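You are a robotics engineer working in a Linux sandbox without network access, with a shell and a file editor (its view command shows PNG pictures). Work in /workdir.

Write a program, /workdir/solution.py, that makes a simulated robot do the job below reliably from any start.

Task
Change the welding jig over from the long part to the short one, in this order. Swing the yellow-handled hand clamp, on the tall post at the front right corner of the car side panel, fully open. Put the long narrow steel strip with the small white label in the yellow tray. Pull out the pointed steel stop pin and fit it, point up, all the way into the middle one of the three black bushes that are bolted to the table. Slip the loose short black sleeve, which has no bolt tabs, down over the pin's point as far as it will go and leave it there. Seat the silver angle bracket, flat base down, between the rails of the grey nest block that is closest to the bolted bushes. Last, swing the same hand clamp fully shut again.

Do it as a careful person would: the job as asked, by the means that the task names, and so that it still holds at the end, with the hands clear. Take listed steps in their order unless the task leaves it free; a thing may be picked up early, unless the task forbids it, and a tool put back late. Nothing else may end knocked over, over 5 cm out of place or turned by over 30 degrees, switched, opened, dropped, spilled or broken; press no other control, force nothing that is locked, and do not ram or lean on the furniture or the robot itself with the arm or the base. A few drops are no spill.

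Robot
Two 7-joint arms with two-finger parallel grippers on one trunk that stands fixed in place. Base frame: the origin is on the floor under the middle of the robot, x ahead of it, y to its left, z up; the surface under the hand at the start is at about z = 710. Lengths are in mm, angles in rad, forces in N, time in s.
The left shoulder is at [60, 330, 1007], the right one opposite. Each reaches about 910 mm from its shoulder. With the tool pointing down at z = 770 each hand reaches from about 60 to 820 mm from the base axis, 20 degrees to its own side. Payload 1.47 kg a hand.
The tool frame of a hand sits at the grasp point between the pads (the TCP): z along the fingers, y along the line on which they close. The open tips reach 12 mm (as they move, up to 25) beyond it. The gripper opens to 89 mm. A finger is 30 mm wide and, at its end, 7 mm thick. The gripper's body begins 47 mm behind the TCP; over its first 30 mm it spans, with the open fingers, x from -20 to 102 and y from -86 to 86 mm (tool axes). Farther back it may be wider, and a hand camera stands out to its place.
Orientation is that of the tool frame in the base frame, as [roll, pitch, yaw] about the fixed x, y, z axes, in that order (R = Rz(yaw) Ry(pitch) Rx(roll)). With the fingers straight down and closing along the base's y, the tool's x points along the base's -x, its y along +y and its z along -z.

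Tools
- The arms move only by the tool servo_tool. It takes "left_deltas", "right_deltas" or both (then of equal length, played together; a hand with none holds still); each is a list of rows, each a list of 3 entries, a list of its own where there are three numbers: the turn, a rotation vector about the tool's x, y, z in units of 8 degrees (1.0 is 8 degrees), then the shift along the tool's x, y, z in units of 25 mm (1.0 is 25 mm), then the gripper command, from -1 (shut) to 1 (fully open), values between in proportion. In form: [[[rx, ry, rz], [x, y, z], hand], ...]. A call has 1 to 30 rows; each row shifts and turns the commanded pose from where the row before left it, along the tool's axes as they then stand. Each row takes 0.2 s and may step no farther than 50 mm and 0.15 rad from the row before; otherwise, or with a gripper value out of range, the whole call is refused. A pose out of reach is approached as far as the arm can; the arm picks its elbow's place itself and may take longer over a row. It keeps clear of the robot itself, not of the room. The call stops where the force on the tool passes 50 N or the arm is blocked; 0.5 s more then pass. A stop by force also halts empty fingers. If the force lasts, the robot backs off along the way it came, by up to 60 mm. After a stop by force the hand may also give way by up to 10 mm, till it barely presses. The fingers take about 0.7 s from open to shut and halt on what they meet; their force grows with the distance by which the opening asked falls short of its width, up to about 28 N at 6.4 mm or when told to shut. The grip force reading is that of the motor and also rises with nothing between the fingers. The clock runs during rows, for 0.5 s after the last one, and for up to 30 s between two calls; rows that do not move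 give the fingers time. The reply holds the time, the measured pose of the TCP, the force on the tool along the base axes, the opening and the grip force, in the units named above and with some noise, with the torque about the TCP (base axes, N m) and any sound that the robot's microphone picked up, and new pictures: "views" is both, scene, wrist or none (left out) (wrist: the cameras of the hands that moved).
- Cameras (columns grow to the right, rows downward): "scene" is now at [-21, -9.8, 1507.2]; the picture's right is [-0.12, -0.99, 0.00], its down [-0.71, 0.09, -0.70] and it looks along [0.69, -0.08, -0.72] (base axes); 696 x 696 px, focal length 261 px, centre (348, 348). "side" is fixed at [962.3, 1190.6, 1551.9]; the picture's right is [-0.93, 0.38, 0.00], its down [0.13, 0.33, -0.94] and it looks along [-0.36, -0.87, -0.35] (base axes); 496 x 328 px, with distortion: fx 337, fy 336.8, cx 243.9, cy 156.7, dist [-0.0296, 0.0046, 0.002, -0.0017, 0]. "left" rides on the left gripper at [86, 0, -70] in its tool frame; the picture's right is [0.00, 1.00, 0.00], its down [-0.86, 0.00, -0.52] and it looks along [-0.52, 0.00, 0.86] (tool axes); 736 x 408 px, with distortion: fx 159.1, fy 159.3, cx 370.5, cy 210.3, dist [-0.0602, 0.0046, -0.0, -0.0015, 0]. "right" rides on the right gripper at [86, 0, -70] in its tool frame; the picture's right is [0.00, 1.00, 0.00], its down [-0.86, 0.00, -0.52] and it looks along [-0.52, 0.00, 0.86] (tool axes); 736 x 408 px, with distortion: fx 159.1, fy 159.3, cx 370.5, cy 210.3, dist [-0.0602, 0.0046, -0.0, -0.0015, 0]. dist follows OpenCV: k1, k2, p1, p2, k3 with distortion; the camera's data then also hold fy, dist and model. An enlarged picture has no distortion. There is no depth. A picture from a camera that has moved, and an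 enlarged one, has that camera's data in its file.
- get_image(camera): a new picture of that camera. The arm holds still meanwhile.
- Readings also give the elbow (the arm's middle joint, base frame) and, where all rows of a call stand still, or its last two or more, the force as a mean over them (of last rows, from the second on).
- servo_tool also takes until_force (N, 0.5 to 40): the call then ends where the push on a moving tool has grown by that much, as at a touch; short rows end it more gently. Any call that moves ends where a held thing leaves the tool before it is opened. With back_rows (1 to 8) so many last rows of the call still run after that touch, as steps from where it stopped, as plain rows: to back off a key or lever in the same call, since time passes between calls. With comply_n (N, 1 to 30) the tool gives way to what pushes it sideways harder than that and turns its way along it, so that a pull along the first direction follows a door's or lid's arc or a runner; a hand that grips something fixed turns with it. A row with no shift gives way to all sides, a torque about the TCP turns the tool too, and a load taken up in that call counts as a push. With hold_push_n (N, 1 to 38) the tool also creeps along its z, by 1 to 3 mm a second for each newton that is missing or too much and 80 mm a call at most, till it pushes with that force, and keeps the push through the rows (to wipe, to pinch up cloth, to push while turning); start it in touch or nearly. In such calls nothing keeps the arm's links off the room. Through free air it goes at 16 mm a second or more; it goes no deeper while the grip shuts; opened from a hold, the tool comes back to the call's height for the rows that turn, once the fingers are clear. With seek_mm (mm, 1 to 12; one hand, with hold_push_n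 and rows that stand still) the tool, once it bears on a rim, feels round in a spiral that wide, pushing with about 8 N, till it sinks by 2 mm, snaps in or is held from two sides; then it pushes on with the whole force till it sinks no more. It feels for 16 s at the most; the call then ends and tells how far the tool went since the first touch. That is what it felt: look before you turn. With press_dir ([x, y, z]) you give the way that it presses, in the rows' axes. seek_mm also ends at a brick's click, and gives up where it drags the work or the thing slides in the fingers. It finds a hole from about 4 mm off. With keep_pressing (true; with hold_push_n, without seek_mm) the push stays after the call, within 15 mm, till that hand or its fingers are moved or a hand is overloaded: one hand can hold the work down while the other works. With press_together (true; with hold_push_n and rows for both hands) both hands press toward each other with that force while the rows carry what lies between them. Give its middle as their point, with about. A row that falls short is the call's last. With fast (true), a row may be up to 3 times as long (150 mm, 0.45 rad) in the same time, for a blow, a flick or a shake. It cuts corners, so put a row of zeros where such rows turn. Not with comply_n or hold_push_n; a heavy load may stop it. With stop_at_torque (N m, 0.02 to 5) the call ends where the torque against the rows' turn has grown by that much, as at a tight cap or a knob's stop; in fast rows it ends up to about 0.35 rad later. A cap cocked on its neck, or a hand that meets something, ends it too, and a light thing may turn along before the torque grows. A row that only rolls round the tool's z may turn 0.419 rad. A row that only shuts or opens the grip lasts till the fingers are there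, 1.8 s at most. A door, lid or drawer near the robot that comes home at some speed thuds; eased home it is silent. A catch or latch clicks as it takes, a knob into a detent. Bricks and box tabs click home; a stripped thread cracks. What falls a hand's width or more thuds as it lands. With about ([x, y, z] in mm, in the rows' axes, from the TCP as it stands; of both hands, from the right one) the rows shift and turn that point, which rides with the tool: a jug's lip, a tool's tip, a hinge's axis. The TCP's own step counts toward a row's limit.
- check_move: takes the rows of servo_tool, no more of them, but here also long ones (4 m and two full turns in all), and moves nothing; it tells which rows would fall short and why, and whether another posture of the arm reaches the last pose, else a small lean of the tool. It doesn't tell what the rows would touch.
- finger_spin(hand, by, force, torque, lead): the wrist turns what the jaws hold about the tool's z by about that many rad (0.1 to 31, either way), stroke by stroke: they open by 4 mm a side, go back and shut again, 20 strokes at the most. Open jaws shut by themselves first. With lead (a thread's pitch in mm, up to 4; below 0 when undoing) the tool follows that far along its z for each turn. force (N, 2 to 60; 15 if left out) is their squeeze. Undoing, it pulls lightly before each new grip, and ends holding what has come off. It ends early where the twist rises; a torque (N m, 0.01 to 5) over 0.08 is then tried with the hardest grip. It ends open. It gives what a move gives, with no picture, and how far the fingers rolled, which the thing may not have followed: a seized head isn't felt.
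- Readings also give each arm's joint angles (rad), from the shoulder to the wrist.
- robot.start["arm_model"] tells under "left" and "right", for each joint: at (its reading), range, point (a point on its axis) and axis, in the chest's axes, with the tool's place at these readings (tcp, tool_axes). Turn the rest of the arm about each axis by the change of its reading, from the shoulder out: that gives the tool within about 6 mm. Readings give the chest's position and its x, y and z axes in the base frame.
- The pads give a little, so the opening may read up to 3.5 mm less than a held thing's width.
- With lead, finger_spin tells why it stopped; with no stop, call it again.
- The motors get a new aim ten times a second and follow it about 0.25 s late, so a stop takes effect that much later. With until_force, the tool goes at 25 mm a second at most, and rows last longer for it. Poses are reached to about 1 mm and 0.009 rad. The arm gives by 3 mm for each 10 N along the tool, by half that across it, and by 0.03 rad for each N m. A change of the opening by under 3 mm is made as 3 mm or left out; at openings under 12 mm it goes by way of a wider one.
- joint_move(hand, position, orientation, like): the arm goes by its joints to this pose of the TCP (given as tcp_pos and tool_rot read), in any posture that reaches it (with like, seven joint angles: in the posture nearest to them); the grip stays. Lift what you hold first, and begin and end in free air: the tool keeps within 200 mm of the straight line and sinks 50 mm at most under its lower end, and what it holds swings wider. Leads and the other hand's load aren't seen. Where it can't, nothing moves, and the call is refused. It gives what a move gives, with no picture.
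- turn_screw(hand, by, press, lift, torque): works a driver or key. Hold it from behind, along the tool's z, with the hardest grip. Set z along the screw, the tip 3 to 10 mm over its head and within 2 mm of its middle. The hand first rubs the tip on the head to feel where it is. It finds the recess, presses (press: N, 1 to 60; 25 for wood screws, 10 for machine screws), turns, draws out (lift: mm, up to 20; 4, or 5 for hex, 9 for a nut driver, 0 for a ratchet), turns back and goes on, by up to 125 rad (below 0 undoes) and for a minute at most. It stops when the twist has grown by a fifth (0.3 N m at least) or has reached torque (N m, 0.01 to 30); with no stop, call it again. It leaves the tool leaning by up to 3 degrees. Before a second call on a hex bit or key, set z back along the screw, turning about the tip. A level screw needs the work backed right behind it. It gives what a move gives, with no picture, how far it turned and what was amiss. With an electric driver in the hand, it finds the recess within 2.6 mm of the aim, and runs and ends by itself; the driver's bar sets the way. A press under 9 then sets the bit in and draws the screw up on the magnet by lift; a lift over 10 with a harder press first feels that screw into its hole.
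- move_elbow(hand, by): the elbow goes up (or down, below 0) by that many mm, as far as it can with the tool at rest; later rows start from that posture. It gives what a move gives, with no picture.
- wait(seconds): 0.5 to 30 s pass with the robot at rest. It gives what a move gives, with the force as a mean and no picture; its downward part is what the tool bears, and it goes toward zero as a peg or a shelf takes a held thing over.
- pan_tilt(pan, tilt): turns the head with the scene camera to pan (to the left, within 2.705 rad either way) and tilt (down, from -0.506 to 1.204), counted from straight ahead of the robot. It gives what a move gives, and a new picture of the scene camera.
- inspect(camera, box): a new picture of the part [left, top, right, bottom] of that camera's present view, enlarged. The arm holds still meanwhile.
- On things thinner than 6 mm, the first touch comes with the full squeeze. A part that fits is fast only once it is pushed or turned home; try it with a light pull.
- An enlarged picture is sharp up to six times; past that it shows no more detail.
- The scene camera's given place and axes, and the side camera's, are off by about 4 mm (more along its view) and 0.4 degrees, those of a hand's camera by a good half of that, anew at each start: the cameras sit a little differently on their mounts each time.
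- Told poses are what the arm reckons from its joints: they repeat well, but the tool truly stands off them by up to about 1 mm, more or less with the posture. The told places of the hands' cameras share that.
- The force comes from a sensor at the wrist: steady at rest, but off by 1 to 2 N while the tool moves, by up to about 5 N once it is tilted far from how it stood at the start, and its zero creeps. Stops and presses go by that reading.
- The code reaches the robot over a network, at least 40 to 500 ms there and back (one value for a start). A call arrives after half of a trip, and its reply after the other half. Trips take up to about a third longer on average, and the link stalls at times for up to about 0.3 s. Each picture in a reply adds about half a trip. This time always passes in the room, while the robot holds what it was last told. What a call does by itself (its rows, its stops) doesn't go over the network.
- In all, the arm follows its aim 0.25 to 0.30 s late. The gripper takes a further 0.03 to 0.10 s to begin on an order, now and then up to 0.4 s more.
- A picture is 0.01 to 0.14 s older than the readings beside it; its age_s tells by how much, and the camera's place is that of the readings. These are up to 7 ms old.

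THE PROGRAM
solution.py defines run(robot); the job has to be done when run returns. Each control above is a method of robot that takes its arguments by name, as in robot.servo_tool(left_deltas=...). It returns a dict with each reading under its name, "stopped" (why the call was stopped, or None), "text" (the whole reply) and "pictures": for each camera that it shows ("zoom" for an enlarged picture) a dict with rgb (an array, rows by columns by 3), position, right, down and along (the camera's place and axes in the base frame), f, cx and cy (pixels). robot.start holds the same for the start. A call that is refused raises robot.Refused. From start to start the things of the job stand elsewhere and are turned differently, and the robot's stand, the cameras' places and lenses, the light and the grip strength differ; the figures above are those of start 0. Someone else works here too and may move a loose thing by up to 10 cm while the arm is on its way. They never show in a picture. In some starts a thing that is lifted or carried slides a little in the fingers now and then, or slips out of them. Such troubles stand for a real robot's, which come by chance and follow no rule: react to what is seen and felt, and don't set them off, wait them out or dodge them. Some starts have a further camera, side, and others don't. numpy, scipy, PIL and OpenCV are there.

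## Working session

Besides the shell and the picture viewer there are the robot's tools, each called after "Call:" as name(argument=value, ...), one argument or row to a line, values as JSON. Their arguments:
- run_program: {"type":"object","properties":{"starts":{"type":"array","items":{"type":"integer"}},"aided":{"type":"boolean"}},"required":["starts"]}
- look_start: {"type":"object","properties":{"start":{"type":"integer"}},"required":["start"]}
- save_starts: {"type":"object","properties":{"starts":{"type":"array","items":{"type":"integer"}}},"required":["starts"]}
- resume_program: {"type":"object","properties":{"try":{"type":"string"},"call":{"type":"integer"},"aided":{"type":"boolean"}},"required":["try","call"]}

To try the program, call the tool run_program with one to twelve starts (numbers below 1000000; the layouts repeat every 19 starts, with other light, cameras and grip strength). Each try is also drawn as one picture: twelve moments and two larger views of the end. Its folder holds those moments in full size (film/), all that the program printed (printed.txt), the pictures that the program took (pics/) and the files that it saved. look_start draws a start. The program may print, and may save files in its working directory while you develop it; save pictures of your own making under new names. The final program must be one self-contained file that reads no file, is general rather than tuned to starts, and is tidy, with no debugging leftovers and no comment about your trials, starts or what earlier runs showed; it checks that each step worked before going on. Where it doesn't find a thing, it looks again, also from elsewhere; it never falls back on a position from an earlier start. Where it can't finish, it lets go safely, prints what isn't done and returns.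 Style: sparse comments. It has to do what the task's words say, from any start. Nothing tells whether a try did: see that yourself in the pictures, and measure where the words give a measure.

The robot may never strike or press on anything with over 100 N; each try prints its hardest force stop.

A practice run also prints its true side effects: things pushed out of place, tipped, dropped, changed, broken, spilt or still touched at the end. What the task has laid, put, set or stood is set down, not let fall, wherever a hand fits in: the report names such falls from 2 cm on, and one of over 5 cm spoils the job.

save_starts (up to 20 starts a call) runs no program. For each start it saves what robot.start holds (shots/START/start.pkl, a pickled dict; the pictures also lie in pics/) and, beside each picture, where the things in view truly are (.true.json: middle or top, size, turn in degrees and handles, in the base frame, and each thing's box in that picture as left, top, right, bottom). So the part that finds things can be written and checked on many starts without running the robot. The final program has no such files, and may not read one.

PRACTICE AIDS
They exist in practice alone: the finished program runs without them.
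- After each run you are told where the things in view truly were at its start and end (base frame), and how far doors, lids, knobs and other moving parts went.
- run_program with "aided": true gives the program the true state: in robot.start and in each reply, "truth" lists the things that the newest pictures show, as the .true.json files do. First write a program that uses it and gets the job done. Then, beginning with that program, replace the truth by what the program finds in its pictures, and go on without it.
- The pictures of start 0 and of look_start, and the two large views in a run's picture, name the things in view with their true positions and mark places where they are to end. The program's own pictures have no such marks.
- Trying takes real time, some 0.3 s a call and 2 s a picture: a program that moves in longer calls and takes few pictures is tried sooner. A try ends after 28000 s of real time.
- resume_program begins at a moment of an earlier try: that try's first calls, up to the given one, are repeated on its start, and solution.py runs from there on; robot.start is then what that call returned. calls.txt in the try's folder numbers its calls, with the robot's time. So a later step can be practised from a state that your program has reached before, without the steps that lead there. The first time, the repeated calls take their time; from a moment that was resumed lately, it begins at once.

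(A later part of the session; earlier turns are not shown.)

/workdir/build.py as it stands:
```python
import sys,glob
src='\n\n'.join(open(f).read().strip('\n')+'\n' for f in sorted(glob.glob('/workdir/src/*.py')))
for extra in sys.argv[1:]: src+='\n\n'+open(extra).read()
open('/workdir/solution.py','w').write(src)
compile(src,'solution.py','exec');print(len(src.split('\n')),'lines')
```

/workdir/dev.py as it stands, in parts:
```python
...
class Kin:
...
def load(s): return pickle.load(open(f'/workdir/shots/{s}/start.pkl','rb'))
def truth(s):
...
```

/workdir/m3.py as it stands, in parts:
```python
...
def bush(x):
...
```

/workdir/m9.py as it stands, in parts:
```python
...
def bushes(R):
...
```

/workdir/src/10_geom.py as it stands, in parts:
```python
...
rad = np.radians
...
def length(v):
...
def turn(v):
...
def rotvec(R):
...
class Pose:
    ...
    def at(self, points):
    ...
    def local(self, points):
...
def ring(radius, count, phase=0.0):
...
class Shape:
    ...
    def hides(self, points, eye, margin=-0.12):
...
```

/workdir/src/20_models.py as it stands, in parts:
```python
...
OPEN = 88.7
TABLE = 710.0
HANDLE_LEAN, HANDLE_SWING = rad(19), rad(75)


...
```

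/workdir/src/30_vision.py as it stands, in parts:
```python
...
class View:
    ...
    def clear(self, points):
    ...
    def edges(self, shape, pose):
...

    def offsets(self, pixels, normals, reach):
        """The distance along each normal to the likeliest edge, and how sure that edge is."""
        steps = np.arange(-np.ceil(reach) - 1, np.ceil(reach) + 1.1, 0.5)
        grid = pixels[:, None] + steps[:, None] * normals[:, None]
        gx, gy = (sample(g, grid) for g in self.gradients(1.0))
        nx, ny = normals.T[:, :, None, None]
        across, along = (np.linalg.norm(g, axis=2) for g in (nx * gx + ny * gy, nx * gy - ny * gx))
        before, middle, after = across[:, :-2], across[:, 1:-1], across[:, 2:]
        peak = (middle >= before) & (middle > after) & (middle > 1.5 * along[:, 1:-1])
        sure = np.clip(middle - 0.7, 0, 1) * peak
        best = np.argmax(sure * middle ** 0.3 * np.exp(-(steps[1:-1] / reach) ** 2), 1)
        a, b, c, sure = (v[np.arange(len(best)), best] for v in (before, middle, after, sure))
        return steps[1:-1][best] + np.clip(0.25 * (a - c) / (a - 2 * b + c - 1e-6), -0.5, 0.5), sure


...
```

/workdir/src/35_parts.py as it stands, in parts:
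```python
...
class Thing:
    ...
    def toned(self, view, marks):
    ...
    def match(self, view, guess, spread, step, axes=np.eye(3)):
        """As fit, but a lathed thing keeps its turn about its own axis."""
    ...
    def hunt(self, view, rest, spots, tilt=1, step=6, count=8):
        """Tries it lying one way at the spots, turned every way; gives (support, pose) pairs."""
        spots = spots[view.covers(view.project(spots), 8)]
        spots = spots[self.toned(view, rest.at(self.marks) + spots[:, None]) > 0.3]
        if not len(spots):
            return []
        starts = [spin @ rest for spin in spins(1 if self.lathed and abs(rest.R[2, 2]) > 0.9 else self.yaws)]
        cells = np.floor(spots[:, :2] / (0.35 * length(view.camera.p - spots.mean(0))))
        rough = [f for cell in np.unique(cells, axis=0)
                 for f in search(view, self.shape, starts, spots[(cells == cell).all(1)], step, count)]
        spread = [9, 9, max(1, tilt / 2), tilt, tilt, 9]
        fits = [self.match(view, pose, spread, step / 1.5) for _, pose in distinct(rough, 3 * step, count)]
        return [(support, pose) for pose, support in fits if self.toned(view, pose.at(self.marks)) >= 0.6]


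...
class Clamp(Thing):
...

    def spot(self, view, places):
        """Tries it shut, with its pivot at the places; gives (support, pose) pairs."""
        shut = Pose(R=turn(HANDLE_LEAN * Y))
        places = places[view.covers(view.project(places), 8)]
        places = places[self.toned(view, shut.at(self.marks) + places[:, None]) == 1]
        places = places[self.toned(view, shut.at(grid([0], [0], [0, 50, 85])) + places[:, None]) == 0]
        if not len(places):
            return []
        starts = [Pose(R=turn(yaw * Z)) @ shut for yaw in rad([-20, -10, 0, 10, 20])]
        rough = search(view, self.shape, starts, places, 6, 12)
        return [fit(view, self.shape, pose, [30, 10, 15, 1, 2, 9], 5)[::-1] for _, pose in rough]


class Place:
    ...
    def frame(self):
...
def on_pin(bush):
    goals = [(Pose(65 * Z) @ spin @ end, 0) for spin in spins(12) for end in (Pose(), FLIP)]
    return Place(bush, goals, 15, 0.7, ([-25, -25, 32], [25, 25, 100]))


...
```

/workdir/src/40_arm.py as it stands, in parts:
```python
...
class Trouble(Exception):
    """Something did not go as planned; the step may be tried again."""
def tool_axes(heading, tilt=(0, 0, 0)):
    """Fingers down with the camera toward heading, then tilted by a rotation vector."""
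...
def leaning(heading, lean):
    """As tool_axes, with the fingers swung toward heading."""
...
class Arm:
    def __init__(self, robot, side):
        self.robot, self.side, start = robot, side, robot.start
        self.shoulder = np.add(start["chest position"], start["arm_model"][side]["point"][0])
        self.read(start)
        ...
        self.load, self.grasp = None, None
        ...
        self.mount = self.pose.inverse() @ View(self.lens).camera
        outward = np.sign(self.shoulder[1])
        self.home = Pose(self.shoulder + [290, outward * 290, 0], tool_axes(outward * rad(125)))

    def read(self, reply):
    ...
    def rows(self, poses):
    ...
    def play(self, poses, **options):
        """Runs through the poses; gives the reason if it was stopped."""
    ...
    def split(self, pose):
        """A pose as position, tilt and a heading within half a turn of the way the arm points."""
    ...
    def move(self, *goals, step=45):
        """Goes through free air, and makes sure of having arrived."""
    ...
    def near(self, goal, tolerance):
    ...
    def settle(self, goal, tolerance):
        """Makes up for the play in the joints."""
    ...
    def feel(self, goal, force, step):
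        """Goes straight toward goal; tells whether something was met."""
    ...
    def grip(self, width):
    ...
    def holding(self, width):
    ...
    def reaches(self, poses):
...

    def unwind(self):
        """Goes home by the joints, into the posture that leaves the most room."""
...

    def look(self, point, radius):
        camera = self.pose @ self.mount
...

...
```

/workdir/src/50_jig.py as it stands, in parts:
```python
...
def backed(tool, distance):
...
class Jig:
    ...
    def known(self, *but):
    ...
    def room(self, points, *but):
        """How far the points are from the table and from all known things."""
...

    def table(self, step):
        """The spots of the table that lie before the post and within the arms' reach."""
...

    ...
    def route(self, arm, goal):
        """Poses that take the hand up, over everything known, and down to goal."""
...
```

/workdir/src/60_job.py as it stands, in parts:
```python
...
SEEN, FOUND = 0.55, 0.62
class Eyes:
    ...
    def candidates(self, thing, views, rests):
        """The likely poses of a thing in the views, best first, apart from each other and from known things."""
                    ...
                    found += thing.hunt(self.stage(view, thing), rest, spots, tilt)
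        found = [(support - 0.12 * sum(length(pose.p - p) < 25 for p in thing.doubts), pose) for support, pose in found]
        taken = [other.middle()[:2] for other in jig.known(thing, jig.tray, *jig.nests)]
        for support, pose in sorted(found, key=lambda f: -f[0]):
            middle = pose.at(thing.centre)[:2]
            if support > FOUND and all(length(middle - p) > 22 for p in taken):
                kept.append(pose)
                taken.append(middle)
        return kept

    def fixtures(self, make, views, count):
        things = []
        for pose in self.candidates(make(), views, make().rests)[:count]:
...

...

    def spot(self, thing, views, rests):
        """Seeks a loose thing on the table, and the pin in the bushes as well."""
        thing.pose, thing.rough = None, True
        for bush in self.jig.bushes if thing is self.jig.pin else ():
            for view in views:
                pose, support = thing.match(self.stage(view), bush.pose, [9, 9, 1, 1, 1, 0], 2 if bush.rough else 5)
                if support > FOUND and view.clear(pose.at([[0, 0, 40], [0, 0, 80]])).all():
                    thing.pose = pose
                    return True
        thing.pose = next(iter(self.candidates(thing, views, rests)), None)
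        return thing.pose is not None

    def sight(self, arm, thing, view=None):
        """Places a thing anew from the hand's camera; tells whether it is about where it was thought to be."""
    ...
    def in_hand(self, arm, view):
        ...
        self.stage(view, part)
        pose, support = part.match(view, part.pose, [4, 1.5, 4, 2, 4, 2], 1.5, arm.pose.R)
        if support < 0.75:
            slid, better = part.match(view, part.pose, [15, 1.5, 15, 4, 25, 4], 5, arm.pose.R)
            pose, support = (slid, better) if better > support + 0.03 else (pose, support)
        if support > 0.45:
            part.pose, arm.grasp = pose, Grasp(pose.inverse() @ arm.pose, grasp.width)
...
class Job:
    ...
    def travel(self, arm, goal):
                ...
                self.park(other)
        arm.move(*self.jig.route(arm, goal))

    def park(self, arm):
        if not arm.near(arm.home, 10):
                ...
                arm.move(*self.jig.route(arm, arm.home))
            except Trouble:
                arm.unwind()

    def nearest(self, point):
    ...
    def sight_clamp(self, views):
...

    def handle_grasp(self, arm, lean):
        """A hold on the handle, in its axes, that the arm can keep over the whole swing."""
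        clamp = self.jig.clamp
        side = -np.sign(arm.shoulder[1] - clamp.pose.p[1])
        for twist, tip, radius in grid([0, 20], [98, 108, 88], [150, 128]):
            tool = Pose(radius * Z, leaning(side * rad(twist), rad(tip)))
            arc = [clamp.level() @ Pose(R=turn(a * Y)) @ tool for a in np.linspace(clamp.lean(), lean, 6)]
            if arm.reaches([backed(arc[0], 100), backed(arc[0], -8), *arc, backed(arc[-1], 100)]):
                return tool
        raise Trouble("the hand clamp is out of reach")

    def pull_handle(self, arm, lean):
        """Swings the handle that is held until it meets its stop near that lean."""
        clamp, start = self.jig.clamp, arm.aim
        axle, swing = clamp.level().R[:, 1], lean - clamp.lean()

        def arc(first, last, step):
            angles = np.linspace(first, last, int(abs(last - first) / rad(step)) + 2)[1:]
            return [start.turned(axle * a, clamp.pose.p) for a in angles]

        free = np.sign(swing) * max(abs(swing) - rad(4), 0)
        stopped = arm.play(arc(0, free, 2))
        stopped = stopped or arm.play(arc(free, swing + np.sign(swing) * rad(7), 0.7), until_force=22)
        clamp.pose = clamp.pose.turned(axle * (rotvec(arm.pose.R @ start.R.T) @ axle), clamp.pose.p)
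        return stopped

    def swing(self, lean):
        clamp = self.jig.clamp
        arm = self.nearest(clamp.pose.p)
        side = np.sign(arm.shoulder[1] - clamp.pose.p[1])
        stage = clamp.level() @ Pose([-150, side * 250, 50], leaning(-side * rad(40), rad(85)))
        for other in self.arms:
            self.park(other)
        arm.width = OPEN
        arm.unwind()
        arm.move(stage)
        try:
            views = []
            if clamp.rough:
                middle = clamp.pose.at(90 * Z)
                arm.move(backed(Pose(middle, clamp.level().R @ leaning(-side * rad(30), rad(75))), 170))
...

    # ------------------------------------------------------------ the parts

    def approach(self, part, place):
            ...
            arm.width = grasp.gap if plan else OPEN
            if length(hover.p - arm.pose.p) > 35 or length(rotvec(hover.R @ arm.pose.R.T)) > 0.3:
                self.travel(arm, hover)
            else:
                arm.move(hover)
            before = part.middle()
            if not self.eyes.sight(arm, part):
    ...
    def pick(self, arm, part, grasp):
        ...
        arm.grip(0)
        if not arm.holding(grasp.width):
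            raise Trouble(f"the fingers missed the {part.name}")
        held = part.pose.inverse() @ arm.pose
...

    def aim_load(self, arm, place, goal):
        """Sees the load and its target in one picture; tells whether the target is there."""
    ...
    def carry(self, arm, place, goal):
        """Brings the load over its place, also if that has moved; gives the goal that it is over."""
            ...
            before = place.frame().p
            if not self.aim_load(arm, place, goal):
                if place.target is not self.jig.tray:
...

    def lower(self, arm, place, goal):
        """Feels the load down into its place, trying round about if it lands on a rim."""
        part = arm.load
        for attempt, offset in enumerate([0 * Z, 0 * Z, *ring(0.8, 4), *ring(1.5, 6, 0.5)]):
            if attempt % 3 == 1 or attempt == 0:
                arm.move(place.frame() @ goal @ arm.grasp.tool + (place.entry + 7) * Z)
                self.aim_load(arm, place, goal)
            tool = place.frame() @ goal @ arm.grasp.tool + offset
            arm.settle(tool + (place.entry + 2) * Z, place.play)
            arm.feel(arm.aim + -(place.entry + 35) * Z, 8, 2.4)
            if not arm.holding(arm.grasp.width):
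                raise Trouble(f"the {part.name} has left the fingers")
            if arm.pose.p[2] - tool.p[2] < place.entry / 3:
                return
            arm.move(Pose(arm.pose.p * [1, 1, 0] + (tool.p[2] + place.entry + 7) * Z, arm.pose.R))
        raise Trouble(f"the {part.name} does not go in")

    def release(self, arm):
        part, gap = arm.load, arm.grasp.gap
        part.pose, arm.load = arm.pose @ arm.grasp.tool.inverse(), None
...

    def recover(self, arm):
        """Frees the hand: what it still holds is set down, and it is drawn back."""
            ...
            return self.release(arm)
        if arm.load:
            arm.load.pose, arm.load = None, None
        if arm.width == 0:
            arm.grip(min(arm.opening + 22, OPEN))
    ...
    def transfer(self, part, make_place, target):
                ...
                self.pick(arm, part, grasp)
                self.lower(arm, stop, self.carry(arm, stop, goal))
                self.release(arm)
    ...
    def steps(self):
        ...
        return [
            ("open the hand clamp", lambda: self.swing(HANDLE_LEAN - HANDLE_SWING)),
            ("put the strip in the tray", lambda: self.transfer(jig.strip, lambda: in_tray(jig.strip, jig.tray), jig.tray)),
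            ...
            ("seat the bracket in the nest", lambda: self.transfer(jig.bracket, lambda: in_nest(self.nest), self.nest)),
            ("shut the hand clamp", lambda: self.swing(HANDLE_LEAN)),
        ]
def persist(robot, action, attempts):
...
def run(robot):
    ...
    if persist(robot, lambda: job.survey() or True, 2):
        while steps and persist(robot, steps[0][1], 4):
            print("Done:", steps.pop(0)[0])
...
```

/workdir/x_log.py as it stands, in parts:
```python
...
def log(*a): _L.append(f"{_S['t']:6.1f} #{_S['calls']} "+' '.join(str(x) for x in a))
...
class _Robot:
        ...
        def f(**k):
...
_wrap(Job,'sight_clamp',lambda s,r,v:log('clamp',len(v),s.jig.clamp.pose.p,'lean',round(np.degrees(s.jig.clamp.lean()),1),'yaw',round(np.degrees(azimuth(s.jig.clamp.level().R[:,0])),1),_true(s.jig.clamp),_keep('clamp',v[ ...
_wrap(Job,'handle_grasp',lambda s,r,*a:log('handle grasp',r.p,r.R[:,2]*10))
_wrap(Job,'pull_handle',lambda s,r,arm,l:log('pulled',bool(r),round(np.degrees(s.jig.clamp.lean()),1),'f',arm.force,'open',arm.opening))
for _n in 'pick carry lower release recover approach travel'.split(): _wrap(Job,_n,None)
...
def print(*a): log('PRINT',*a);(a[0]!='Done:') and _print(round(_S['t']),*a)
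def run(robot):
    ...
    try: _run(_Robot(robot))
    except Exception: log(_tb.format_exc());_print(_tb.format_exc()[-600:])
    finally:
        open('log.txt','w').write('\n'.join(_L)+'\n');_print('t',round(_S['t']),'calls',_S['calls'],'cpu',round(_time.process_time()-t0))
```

```bash
cd /workdir && python3 -c "
from dev import *
for s in range(19):
    try:
        t=truth(s)['front right hand clamp']; st=load(s); print(s,t['pivot'],{k:v for k,v in t.items() if k in('axis','now')}, st['chest position'])
    except Exception as e: print(s,e)
K=Kin(load(0),'right');print(K.rng);print(K.at);print(K.pt);print(K.ax)
"
```

```text
0 [701.0, -75.0, 1175.0] {'axis': [0.09, -1.0, 0.0], 'now': -0.0} [-0.1, 0.2, 1006.7]
1 [701.0, -75.0, 1175.0] {'axis': [0.09, -1.0, 0.0], 'now': -0.0} [0.1, -0.0, 1007.0]
2 [701.0, -75.0, 1175.0] {'axis': [0.09, -1.0, 0.0], 'now': -0.0} [-0.2, 0.2, 1006.8]
3 [701.0, -75.0, 1175.0] {'axis': [0.09, -1.0, 0.0], 'now': -0.0} [-0.1, 0.2, 1007.1]
4 [751.0, -125.0, 1175.0] {'axis': [0.09, -1.0, 0.0], 'now': -0.0} [-0.0, -0.1, 1006.9]
5 [701.0, -75.0, 1175.0] {'axis': [0.09, -1.0, 0.0], 'now': -0.0} [0.1, -0.2, 1007.1]
6 [751.0, -125.0, 1175.0] {'axis': [0.09, -1.0, 0.0], 'now': -0.0} [0.2, -0.1, 1007.0]
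7 [751.0, -125.0, 1175.0] {'axis': [0.09, -1.0, 0.0], 'now': -0.0} [0.0, 0.1, 1007.1]
8 [701.0, -125.0, 1175.0] {'axis': [0.09, -1.0, 0.0], 'now': -0.0} [-0.0, 0.1, 1007.0]
9 [701.0, -75.0, 1175.0] {'axis': [0.09, -1.0, 0.0], 'now': -0.0} [-0.0, 0.3, 1006.9]
10 [701.0, -75.0, 1175.0] {'axis': [0.09, -1.0, 0.0], 'now': -0.0} [0.0, 0.1, 1006.9]
11 [701.0, -75.0, 1175.0] {'axis': [0.09, -1.0, 0.0], 'now': -0.0} [0.2, 0.1, 1006.9]
12 [801.0, -75.0, 1175.0] {'axis': [0.09, -1.0, 0.0], 'now': -0.0} [0.1, -0.1, 1007.1]
13 [701.0, -75.0, 1175.0] {'axis': [0.09, -1.0, 0.0], 'now': -0.0} [0.0, -0.1, 1007.0]
14 [701.0, -75.0, 1175.0] {'axis': [0.09, -1.0, 0.0], 'now': -0.0} [0.2, -0.0, 1007.1]
15 [701.0, -75.0, 1175.0] {'axis': [0.09, -1.0, 0.0], 'now': -0.0} [0.0, 0.0, 1006.9]
16 [701.0, -75.0, 1175.0] {'axis': [0.09, -1.0, 0.0], 'now': -0.0} [0.0, -0.1, 1007.0]
17 [701.0, -125.0, 1175.0] {'axis': [0.09, -1.0, 0.0], 'now': -0.0} [-0.3, 0.2, 1007.0]
18 [701.0, -25.0, 1175.0] {'axis': [0.09, -1.0, 0.0], 'now': -0.0} [0.0, -0.0, 1007.0]
[[-3.05  3.05]
 [-2.02  2.06]
 [-3.05  3.05]
 [-0.05  3.16]
 [-3.05  3.05]
 [-1.66  3.11]
 [-3.05  3.05]]
[ 1.05 -0.7  -0.5   1.73 -0.35  2.02 -2.64]
[[  59.9 -329.8 1006.7]
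 [  59.9 -329.8 1006.7]
 [ -33.5 -494.  1230.7]
 [   5.7 -475.7 1260.4]
 [ 260.3 -366.2 1476. ]
 [ 260.3 -366.2 1476. ]
 [ 327.  -329.7 1379. ]]
[[ 0.    0.    1.  ]
 [-0.87  0.49  0.  ]
 [-0.32 -0.56  0.76]
 [-0.58  0.75  0.31]
 [ 0.79  0.43  0.44]
 [-0.48  0.88 -0.  ]
 [-0.   -0.   -1.  ]]
```

```bash
cd /workdir && cat > x_e2.py <<'E'
def run(robot):
    a=Arm(robot,'right');a.unwind();np.set_printoptions(precision=1,suppress=True,linewidth=200)
    def jump(p,like):
        a.read(robot.joint_move(hand=a.side,position=list(p.p),orientation=list(Rotation.from_matrix(p.R).as_euler('xyz')),like=like));a.aim=a.pose
    def tool(level,x,r,ls,lo,tw=0):
        return level@Pose(turn(rad(x)*Y)@(r*Z),leaning(rad(tw),rad(np.interp(x,[-56,19],[lo,ls]))))
    q=lambda:np.array(a.reply['right_joint angles'])
    for off in [(0,0),(0,50),(0,-50),(50,-50),(-50,0),(100,0),(100,50),(150,0)]:
        level=Pose([701+off[0],-75+off[1],1175],turn(rad(5)*Z))
        st=level@Pose([-200,-100,200],leaning(0,rad(95)))
        for l0,l1 in [(19,-56),(-56,19)]:
            try: jump(st,[-1.5,-.8,1.6,1.9,.9,-.4,-.2])
            except robot.Refused as e: print(off,l0,'refused',e);continue
            c=(145,88,112)
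            arc=[tool(level,x,*c) for x in np.linspace(l0,l1,7)]
            path=[backed(arc[0],100),*arc,backed(arc[-1],100),st]
            t=robot.check_move(**a.rows(path))['text']
            out=' ok' if 'fall short' not in t else ' ['+t.split('fall short: row ')[1].split(';')[0].replace(' at its end (1 is at the shoulder)','').replace('the arm is ','').replace(', ',',')[:44]+']'
            out=f"{off} {l0} {q()} {out}"
            if off[0]<=50:
                try:
                    a.move(*path[:2]);out+=str(q());a.move(*path[2:8]);out+=str(q());a.move(*path[8:]);out+=str(q())
                except Trouble as e: out+=str(e)
            print(out)
            try: a.unwind()
            except robot.Refused as e: print('unwind refused',e)
E
python3 build.py x_e2.py
```

```text
1330 lines
```

Call:
run_program(
  starts=[12],
  aided=true,
)

```text
start 12: the program ran to its end; ended at 199 s after 86 calls; force stops 0; side effects: none; picture: runs/015_start12/film.png
truly, at the start (base frame, mm): front right hand clamp middle [873.0, -68.0, 1195.0], turned to -0.0 degrees (shut 0.0, open 75.0); test coupon middle [655.0, 323.0, 760.0], turned -90.0 degrees; pin tray middle [428.0, -231.0, 727.0], turned 62.0 degrees; locating pin middle [630.0, -280.0, 750.0], turned -90.0 degrees; middle pin bush top [630.0, 100.0, 710.0], turned -90.0 degrees; spare bush middle [485.0, 66.0, 725.0], turned 105.0 degrees; gusset bracket middle [499.0, 222.0, 728.0], turned -76.0 degrees; right bracket nest top [650.0, 340.0, 740.0], turned -90.0 degrees
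truly, at the end (base frame, mm): front right hand clamp middle [873.0, -68.0, 1195.0], turned to -0.0 degrees (shut 0.0, open 75.0); test coupon middle [655.0, 323.0, 760.0], turned -90.0 degrees; pin tray middle [428.0, -231.0, 727.0], turned 62.0 degrees; locating pin middle [630.0, -280.0, 750.0], turned -90.0 degrees; middle pin bush top [630.0, 100.0, 710.0], turned -90.0 degrees; spare bush middle [485.0, 66.0, 725.0], turned 105.0 degrees; gusset bracket middle [499.0, 222.0, 728.0], turned -76.0 degrees; right bracket nest top [650.0, 340.0, 740.0], turned -90.0 degrees
truly, parts that move: front right hand clamp turns from 0 (shut) to 75 (open) degrees: -0 at the start, -0 to -0 on the way, -0 at the end
(0, 0) 19 [-0.3 -0.7  0.5  2.4  0.1 -0.3  0.2]  ok[-1.9 -0.6  1.9  1.5  0.1 -0.1  0.4][-1.3 -0.8  1.6  2.3  0.5 -0.9  0.4][-0.3 -0.7  0.5  2.4  0.2 -0.3  0.1]
(0, 0) -56 [-0.3 -0.7  0.5  2.4  0.1 -0.3  0.2]  ok[-1.3 -0.8  1.6  2.3  0.6 -0.9  0.4][-1.8 -0.6  1.9  1.5  0.2 -0.1  0.3][-0.3 -0.7  0.5  2.4  0.2 -0.3  0.1]
(0, 50) 19 [-0.4 -0.7  0.8  2.2  0.9 -0.2 -0.4]  ok[-1.8 -0.8  1.8  1.3  0.9  0.  -0.1][-1.4 -0.6  1.9  2.1  0.8 -1.  -0.1][-0.4 -0.6  0.8  2.2  1.1 -0.3 -0.6]
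(0, 50) -56 [-0.4 -0.7  0.8  2.2  0.9 -0.2 -0.4]  ok[-1.4 -0.6  1.9  2.1  0.8 -1.  -0. ][-1.8 -0.8  1.8  1.3  0.9  0.  -0.1][-0.4 -0.7  0.8  2.2  0.9 -0.2 -0.4]
(0, -50) 19 [-0.2 -0.7  0.2  2.4 -0.3 -0.3  0.4]  ok[-1.9 -0.5  2.   1.6 -0.1 -0.2  0.5][-1.3 -0.9  1.4  2.4  0.3 -1.   0.6][-0.2 -0.7  0.2  2.4 -0.4 -0.3  0.5]
(0, -50) -56 [-0.2 -0.7  0.2  2.4 -0.3 -0.3  0.5]  ok[-1.3 -0.8  1.5  2.4  0.3 -1.   0.6][-1.9 -0.5  1.9  1.6 -0.1 -0.2  0.5][-0.2 -0.7  0.2  2.4 -0.2 -0.3  0.4]
(50, -50) 19 [-0.4 -0.5  0.3  2.3 -0.4 -0.4  0.6]  ok[-2.3 -0.5  2.3  1.4 -0.2 -0.2  0.6][-1.5 -0.8  1.6  2.2  0.3 -1.   0.6][-0.4 -0.5  0.3  2.3 -0.4 -0.4  0.6]
(50, -50) -56 [-0.4 -0.5  0.3  2.3 -0.4 -0.4  0.6]  ok[-1.5 -0.8  1.6  2.2  0.3 -1.   0.6][-2.2 -0.5  2.2  1.4 -0.2 -0.1  0.6][-0.3 -0.5  0.3  2.3 -0.4 -0.4  0.5]
(-50, 0) 19 [-0.1 -0.7  0.6  2.2  1.8 -0.3 -1.4]  ok[-1.9 -0.4  2.3  1.3  1.9 -0.4 -1.6][-1.5 -0.1  2.2  2.3  0.7 -1.3 -0.4][-1.4  0.7  2.7  2.1  1.2 -1.2 -1.6]
(-50, 0) -56 [-0.1 -0.7  0.6  2.2  1.7 -0.3 -1.4]  ok[ 0.2  0.1  0.6  2.3  0.6 -1.4 -0.5][ 0.3  0.4  0.5  1.3  1.4 -0.7 -1.5][ 0.3 -0.6  0.4  2.2  1.5 -0.5 -1.3]
(100, 0) 19 [-0.7 -0.4  0.8  2.1 -0.  -0.3  0.3]  ok
(100, 0) -56 [-0.6 -0.4  0.8  2.1  0.1 -0.3  0.2]  ok
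(100, 50) 19 [-0.9 -0.5  1.1  2.   0.3 -0.3  0.1]  ok
(100, 50) -56 [-0.7 -0.3  1.1  1.9  0.9 -0.4 -0.6]  ok
(150, 0) 19 [-1.  -0.2  1.2  1.9  0.2 -0.4 -0. ]  [2 (row 2: stretched]
(150, 0) -56 [-1.  -0.2  1.2  1.9  0.3 -0.4 -0.1]  [8 (row 8: stretched]
```

```bash
cd /workdir && python3 - <<'E'
import re
def sub(f,a,b):
    s=open(f).read(); assert s.count(a)==1,(f,a,s.count(a)); open(f,'w').write(s.replace(a,b))
def between(f,a,b,new):
    s=open(f).read(); i=s.index(a); j=s.index(b,i); open(f,'w').write(s[:i]+new+s[j:])

# arm
between('src/40_arm.py','    def unwind(self):','    def look(self','''    def jump(self, goal, posture):
        """Goes by the joints, into a posture like the one given for the right arm."""
        mirror = np.where(np.arange(7) % 2, 1, -self.outward)
        angles = Rotation.from_matrix(goal.R).as_euler("xyz")
        self.read(self.robot.joint_move(hand=self.side, position=list(goal.p), orientation=list(angles),
                                        like=list(mirror * posture)))
        self.aim = self.pose
        if not self.near(goal, 10):
            raise Trouble(f"the {self.side} hand did not get there ({self.reply['stopped']})")

    def unwind(self):
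        self.jump(self.home, [-0.8, 0.1, 0, 2.2, 0, 0.9, 0.6])

''')
sub('src/40_arm.py','''        outward = np.sign(self.shoulder[1])
        self.home = Pose(self.shoulder + [290, outward * 290, 0], tool_axes(outward * rad(125)))''',
'''        self.outward = np.sign(self.shoulder[1])
        self.home = Pose(self.shoulder + [290, self.outward * 290, 0], tool_axes(self.outward * rad(125)))''')

# clamp
sub('src/35_parts.py','''    def spot(self, view, places):
        """Tries it shut''','''    def hold(self, lean, style):
        """The tool's pose with the handle at that lean, which pivots between the pads as it swings."""
        radius, shut, opened = style
        tip = shut + (opened - shut) * (HANDLE_LEAN - lean) / HANDLE_SWING
        return self.level() @ Pose(turn(lean * Y) @ Z * radius, leaning(0, rad(tip)))

    def follow(self, point):
        """Notes that the handle now passes through point."""
        x, _, z = self.level().local(point)
        self.pose = self.level() @ Pose(R=turn(np.arctan2(x, z) * Y))

    def spot(self, view, places):
        """Tries it shut''')
between('src/60_job.py','    def handle_grasp(self','    # ------------------------------------------------------------ the parts','''    def handle_grasp(self, arm, lean):
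        """A way to hold the handle that the arm can keep up over the whole swing."""
        clamp = self.jig.clamp
        for style in (145, 88, 112), (155, 85, 105), (135, 92, 122), (120, 105, 140):
            arc = [clamp.hold(a, style) for a in np.linspace(clamp.lean(), lean, 6)]
            if arm.reaches([backed(arc[0], 100), backed(arc[0], -8), *arc, backed(arc[-1], 100)]):
                return style
        raise Trouble("the hand clamp is out of reach")

    def pull_handle(self, arm, lean, way, style):
        """Swings the handle that is held; tells whether it met a stop."""
        clamp = self.jig.clamp

        def arc(first, last, step):
            return [clamp.hold(a, style) for a in np.linspace(first, last, int(abs(last - first) / rad(step)) + 2)[1:]]

        nearly = lean - way * min(way * (lean - clamp.lean()), rad(4))
        stopped = arm.play(arc(clamp.lean(), nearly, 2))
        stopped = stopped or arm.play(arc(nearly, lean + way * rad(7), 0.7), until_force=22)
        clamp.follow(arm.pose.p)
        return bool(stopped)

    def swing(self, shut):
        clamp = self.jig.clamp
        arm = self.nearest(clamp.pose.p)
        lean, way = (HANDLE_LEAN, 1) if shut else (HANDLE_LEAN - HANDLE_SWING, -1)
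        stage = clamp.level() @ Pose([-200, arm.outward * 100, 200], leaning(0, rad(95)))
        for other in self.arms:
            self.park(other)
        arm.grip(OPEN)
        arm.unwind()
        arm.jump(stage, [-1.5, -0.8, 1.6, 1.9, 0.9, -0.4, -0.2])
        try:
            views = []
            if clamp.rough:
                middle = clamp.pose.at(90 * Z)
                arm.move(backed(Pose(middle, clamp.level().R @ leaning(-arm.outward * rad(30), rad(75))), 170))
                views.append(arm.look(middle, 150))
                self.sight_clamp(views)
                arm.move(stage)
            style = self.handle_grasp(arm, lean)
            arm.move(backed(clamp.hold(clamp.lean(), style), 100))
            self.sight_clamp([arm.look(clamp.pose.at(90 * Z), 140), *views])
            tool = clamp.hold(clamp.lean(), style)
            arm.move(backed(tool, 60))
            if arm.feel(tool, 8, 15):
                raise Trouble("the hand met something before the handle")
            arm.grip(0)
            if not arm.holding(27.4):
                raise Trouble("the fingers missed the handle")
            stopped = self.pull_handle(arm, lean, way, style)
        finally:
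            arm.aim = arm.pose
            arm.grip(OPEN)
            arm.move(backed(arm.aim, 100))
            view = arm.look(clamp.pose.at(90 * Z), 140)
            arm.move(stage)
            arm.unwind()
        self.sight_clamp([view])
        return stopped and way * (lean - clamp.lean()) < rad(2.5)

''')
sub('src/60_job.py','self.swing(HANDLE_LEAN - HANDLE_SWING)','self.swing(shut=False)')
sub('src/60_job.py','self.swing(HANDLE_LEAN))','self.swing(shut=True))')
sub('x_log.py',"log('handle grasp',r.p,r.R[:,2]*10)","log('handle grasp',r)")
sub('x_log.py',"lambda s,r,arm,l:log('pulled'","lambda s,r,arm,*l:log('pulled'")

# hunts
sub('src/30_vision.py','''    def offsets(self, pixels''','''    def shown(self, shape, pose):
        """The share of a shape's edges that nothing else hides."""
        return float(self.clear(pose.at(shape.edges(pose.local(self.camera.p))[0])).mean())

    def offsets(self, pixels''')
sub('src/35_parts.py','''        return [(support, pose) for pose, support in fits if self.toned(view, pose.at(self.marks)) >= 0.6]''',
'''        return [(support * min(0.6 + view.shown(self.shape, pose) / 2, 1), pose)
                for pose, support in fits if self.toned(view, pose.at(self.marks)) >= 0.6]''')
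sub('src/60_job.py','''            if support > FOUND and all(length(middle - p) > 22 for p in taken):
                kept''','''            apart = all(length(middle - p) > 22 for p in taken) and jig.room(pose.at(thing.shape.points), thing) > -6
            if support > FOUND and apart:
                kept''')
E
sed -n 1,200p t6.py; cat devv.py
```

```text
from devv import *
which=sys.argv[1:]
for s in STARTS:
    d=survey(s);T=d['truth'];V=[View(t) for t in d['tiles']];t0=time.time()
    mb=np.array(T['middle pin bush']['top']);off=mb-[530,100,710]
    jig=Jig();r=distinct(jig.clamp.spot(V[3],grid(np.arange(550,1000,25),np.arange(-500,500,6),np.arange(1050,1320,6))),30,3)
    t=np.array(T['front right hand clamp']['pivot']);jig.clamp.pose=r[0][1]
    if 'clamp' in which: print(s,f'{time.time()-t0:.1f}s',[(round(sc,2),(p.p-t).round().tolist(),round(np.degrees(azimuth(p.R[:,0])))) for sc,p in r])
    def allof(th,k=5):
        t0=time.time();r=[f for v in V[:3] for sp,tilt in jig.floors(th,jig.table(6)) for f in th.hunt(v,th.rests[0],sp,tilt)]
        out=[]
        for sc,p in sorted(r,key=lambda f:-f[0]):
            if all(length(p.p-q.p)>25 for _,q in out): out.append((sc,p))
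        if th.name in which: print(s,th.name,f'{time.time()-t0:.1f}s',[(round(sc,2),*(p.p-off)[:2].round().astype(int).tolist()) for sc,p in out[:k]])
        return out
    if 'bush' in which: allof(make_bush())
    if 'sleeve' in which: allof(jig.sleeve)
    if 'strip' in which:
        for sc,p in allof(make_nest())[:2]: n=make_nest();n.pose=p;jig.nests.append(n)
        allof(jig.strip,3)
import sys,json,glob,pickle,time,copy
for _f in sorted(glob.glob('/workdir/src/*.py')): exec(compile(open(_f).read(),_f,'exec'))
from dev import loadpic,truth
from mont import mont
np.set_printoptions(precision=2,suppress=True,linewidth=170)
def draw(view,items,k=1,crop=None,size=None,gamma=1):
    im=cv2.resize(view.rgb[...,::-1],None,fx=k,fy=k,interpolation=cv2.INTER_CUBIC).copy();allp=[]
    if gamma!=1: im=(255*(im/255.)**gamma).astype(np.uint8)
    for sh,pose in items:
        pts,px,n=view.edges(sh,pose)
        if not len(px): continue
        off,sure=view.offsets(px,n,max(1.6,.6*view.scale(pose.p)));allp.append(px)
        for (u,v),s in zip((px+.5)*k-.5,sure): cv2.circle(im,(int(round(u*16)),int(round(v*16))),16,(0,255,0) if s>.3 else (0,0,255),-1,cv2.LINE_AA,4)
    if crop and allp:
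        a=np.vstack(allp)*k;lo=np.maximum(a.min(0)-crop,0).astype(int);hi=(a.max(0)+crop).astype(int);im=im[lo[1]:hi[1],lo[0]:hi[0]]
    if size: f=size/max(im.shape[:2]);im=cv2.resize(im,None,fx=f,fy=f,interpolation=cv2.INTER_AREA)
    return im
def bundle(build,x0,sig,bands=(3,2,1.5,1,.7,.6,.5,.5),show=lambda n:True):
    names=list(x0);x=np.array([x0[n] for n in names],float);x00=x.copy();sg=np.array([sig.get(n,3.) for n in names])
    for band in bands:
        base=build(dict(zip(names,x)));obs=[]
        for v,sh,po in base:
            P,T=sh.edges_all(po.local(v.camera.p));ok=~sh.hides(P,po.local(v.camera.p))&v.clear(po.at(P))
            px=v.project(po.at(P));al=unit(v.project(po.at(P+.1*T))-px);n=al[:,::-1]*[1,-1];w=max(band*v.scale(po.p),1.6)
            off,sure=v.offsets(np.clip(px,-50,2000),n,w);obs.append((px,n,off,np.sqrt(sure*ok/(1+(2.5*off/w)**2))/(.7*w),ok,sure))
        J=[]
        for i in range(len(x)):
            xx=x.copy();xx[i]+=1e-3;col=[]
            for (v,sh,po),(px,n,off,w,ok,_) in zip(build(dict(zip(names,xx))),obs):
                P,T=sh.edges_all(po.local(v.camera.p))
                col.append(np.sum((v.project(po.at(P))-px)*n,1)*1e3*w if len(P)==len(px) else 0*w)
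            J.append(np.concatenate(col))
        J=np.vstack([np.array(J).T,np.diag(1/sg)]);r=np.r_[np.concatenate([o[2]*o[3] for o in obs]),(x00-x)/sg]
        x+=np.linalg.lstsq(J,r,rcond=None)[0]
    sd=np.sqrt(np.diag(np.linalg.inv(J.T@J)))
    print(' '.join(f'{n}={v:.2f}({s:.2f})' for n,v,s in zip(names,x,sd) if show(n)));print('support',[round(float(o[5][o[4]].mean()),2) for o in obs])
    return dict(zip(names,x))
def edges_all(self,eye):
    points, tangents = [self.points], [self.tangents]
    for frame, r0, z0, r1, z1 in self.cones:
        e = frame.local(eye)
        reach = (r0 + (r1 - r0) * (e[2] - z0) / (z1 - z0)) / (length(e[:2]) + 1e-9)
        for sign in (-1, 1) if abs(reach) < 1 else ():
            out = ring(1, 1, azimuth(e) + sign * np.arccos(reach))[0]
            a, b = frame.at([r0 * out + z0 * Z, r1 * out + z1 * Z])
            points.append(self.samples(a, b));tangents.append(np.tile(unit(b - a), (len(points[-1]), 1)))
    return np.vstack(points), np.vstack(tangents)
Shape.edges_all=edges_all
def withmount(v,x,s=''):
    w=copy.copy(v);w.camera=v.camera@Pose([x[s+'mx'],x[s+'my'],x[s+'mz']],turn(rad([x[s+'rx'],x[s+'ry'],x[s+'rz']])));return w
M0=dict(mx=0,my=0,mz=0,rx=0,ry=0,rz=0);MS=dict(mx=3,my=3,mz=4,rx=.3,ry=.3,rz=.3)
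STARTS=[1,3,4,5,6,7,8,9,10,12,17,18]
def survey(s): return pickle.load(open(f'/workdir/runs/008_start{s}/survey.pkl','rb'))
def shotview(d): return View(d['pic'],Pose(*d['cam']),[(fingers(d['open']),Pose(*d['tool']))])
def tpose(T,name,dz=None):
    t=T[name];c=np.array(t.get('centre',t.get('top')),float)
    if 'foot_top_z' in t: c[2]=t['foot_top_z'][0]
    return Pose(c,turn(rad(t['yaw'])*Z))
```

```bash
cd /workdir && cat > ed.py <<'E'
def sub(f,a,b):
    s=open(f).read(); assert s.count(a)==1,(f,a,s.count(a)); open(f,'w').write(s.replace(a,b))
def between(f,a,b,new):
    s=open(f).read(); i=s.index(a); j=s.index(b,i); open(f,'w').write(s[:i]+new+s[j:])
G,M,V,P,A,J,B=['/workdir/src/'+n+'.py' for n in '10_geom 20_models 30_vision 35_parts 40_arm 50_jig 60_job'.split()]
L='/workdir/x_log.py'
E
python3 - <<'E'
from ed import *
sub(J,'''    def table(self, step):''','''    def seats(self, thing):
        """Where it may sit other than on a floor."""
        if thing is self.sleeve and self.pin.pose:
            return [self.pin.pose @ Pose(SLEEVE_SEAT * Z)]
        return [bush.pose for bush in self.bushes if thing is self.pin]

    def table(self, step):''')
sub(M,'TABLE = 710.0\n','TABLE = 710.0\nSLEEVE_SEAT = 65.0\n')
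sub(P,'Pose(65 * Z) @ spin','Pose(SLEEVE_SEAT * Z) @ spin')
between(B,'        found = [(support - 0.12','    def fixtures(','''        taken = [other.middle()[:2] for other in jig.known(thing, jig.tray, *jig.nests)]
        for support, pose in sorted(found, key=lambda f: 0.12 * sum(length(f[1].p - p) < 25 for p in thing.doubts) - f[0]):
            middle = pose.at(thing.centre)[:2]
            apart = all(length(middle - p) > 22 for p in taken) and jig.room(pose.at(thing.shape.points), thing) > -6
            if support > FOUND and apart:
                kept.append(pose)
                taken.append(middle)
        return kept

''')
between(B,'    def spot(self, thing, views','    def sight(self','''    def spot(self, thing, views, rests):
        thing.pose, thing.rough = None, True
        for seat in self.jig.seats(thing):
            for view in views:
                pose, support = thing.match(self.stage(view), seat, [9, 9, 1, 1, 1, 0], 2 if self.jig.bushes[0].rough else 5)
                if support > FOUND and view.shown(thing.shape, pose) > 0.5 and thing.toned(view, pose.at(thing.marks)) >= 0.6:
                    thing.pose = pose
                    return True
        thing.pose = next(iter(self.candidates(thing, views, rests)), None)
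        return thing.pose is not None

''')
sub(B,'''        pose, support = part.match(view, part.pose, [4, 1.5, 4, 2, 4, 2], 1.5, arm.pose.R)
        if support < 0.75:
            slid, better = part.match(view, part.pose, [15, 1.5, 15, 4, 25, 4], 5, arm.pose.R)
            pose, support = (slid, better) if better > support + 0.03 else (pose, support)
''','''        pose, support = part.match(view, part.pose, [3, 1, 3, 0.5, 0.6, 0.5], 1.5, arm.pose.R)
        for spread, step in ([6, 1.5, 6, 2, 8, 2], 2.5), ([15, 1.5, 15, 4, 25, 4], 5):
            slid, better = part.match(view, part.pose, spread, step, arm.pose.R)
            pose, support = (slid, better) if better > support + 0.04 else (pose, support)
''')
sub(B,'''        if not arm.holding(grasp.width):
            raise Trouble(f"the fingers missed the {part.name}")''','''        if not arm.holding(grasp.width) or not self.eyes.sight(arm, part):
            raise Trouble(f"the fingers missed the {part.name}")''')
between(B,'    def lower(self','    def release(self','''    def lower(self, arm, place, goal):
        """Feels the load down into its place, trying round about if it lands on a rim."""
        part, loose = arm.load, place.target is self.jig.tray
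        for offset in [0 * Z, 0 * Z, *ring(0.8, 4), *ring(1.5, 6, 0.5)]:
            goal = self.carry(arm, place, goal)
            arm.move(place.frame() @ goal @ arm.grasp.tool + (place.entry + 7) * Z)
            if not self.aim_load(arm, place) and loose:
                continue
            tool = place.frame() @ goal @ arm.grasp.tool + offset
            arm.settle(tool + (place.entry + 2) * Z, place.play)
            arm.feel(arm.aim + -(place.entry + 35) * Z, 8, 2.4)
            if not arm.holding(arm.grasp.width):
                raise Trouble(f"the {part.name} has left the fingers")
            if arm.pose.p[2] - tool.p[2] < place.entry / 3 and (not loose or self.aim_load(arm, place)):
                return
            arm.move(Pose(arm.pose.p * [1, 1, 0] + (tool.p[2] + place.entry + 7) * Z, arm.pose.R))
        raise Trouble(f"the {part.name} does not go in")

''')
sub(B,'def aim_load(self, arm, place, goal):','def aim_load(self, arm, place):')
sub(B,'if not self.aim_load(arm, place, goal):','if not self.aim_load(arm, place):')
sub(B,'self.lower(arm, stop, self.carry(arm, stop, goal))','self.lower(arm, stop, goal)')
sub(B,'''            except Trouble:
                self.recover(arm)
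                raise''','''            except Exception:
                self.recover(arm, part)
                raise''')
sub(B,'def recover(self, arm):','def recover(self, arm, part):')
sub(B,'''        if arm.load:
            arm.load.pose, arm.load = None, None
''','''        part.pose = arm.load = None
''')
sub(B,'persist(robot, steps[0][1], 4)','persist(robot, steps[0][1], 6)')
E
python3 build.py x_log.py; grep -n "def recover" -A24 src/60_job.py
```

```text
1411 lines
343:    def recover(self, arm, part):
344-        """Frees the hand: what it still holds is set down, and it is drawn back."""
345-        arm.aim = arm.pose
346-        if arm.load and arm.holding(arm.grasp.width):
347-            try:
348-                stop = self.jig.on_table(arm.load, arm.pose.p, 2)
349-                plan = self.jig.plan([arm], arm.load, None, stop, [arm.grasp])
350-                if plan:
351-                    self.travel(arm, plan[3] @ arm.grasp.tool + 20 * Z)
352-            except Trouble:
353-                pass
354-            arm.feel(arm.aim + (TABLE - arm.aim.p[2]) * Z, 5, 4)
355-            return self.release(arm)
356-        part.pose = arm.load = None
357-        if arm.width == 0:
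358-            arm.grip(min(arm.opening + 22, OPEN))
359-        if arm.pose.p[2] < TABLE + 130:
360-            arm.move(backed(arm.aim, 50))
361-
362-    def transfer(self, part, make_place, target):
363-        if not target.pose:
364-            self.find(target)
365-        place = make_place()
366-        stop, (_, arm, grasp, goal) = self.approach(part, place)
367-        if not place.holds(part, part.pose):
```

```bash
cd /workdir && python3 - <<'E'
from ed import *
sub(B,'''        arm.move(*self.jig.route(arm, goal))

    def park''','''        arm.move(*[goal] if arm.near(goal, 30) else self.jig.route(arm, goal))

    def park''')
sub(B,'''            if length(hover.p - arm.pose.p) > 35 or length(rotvec(hover.R @ arm.pose.R.T)) > 0.3:
                self.travel(arm, hover)
            else:
                arm.move(hover)
''','''            self.travel(arm, hover)
''')
E
python3 build.py x_log.py
```

```text
1408 lines
```

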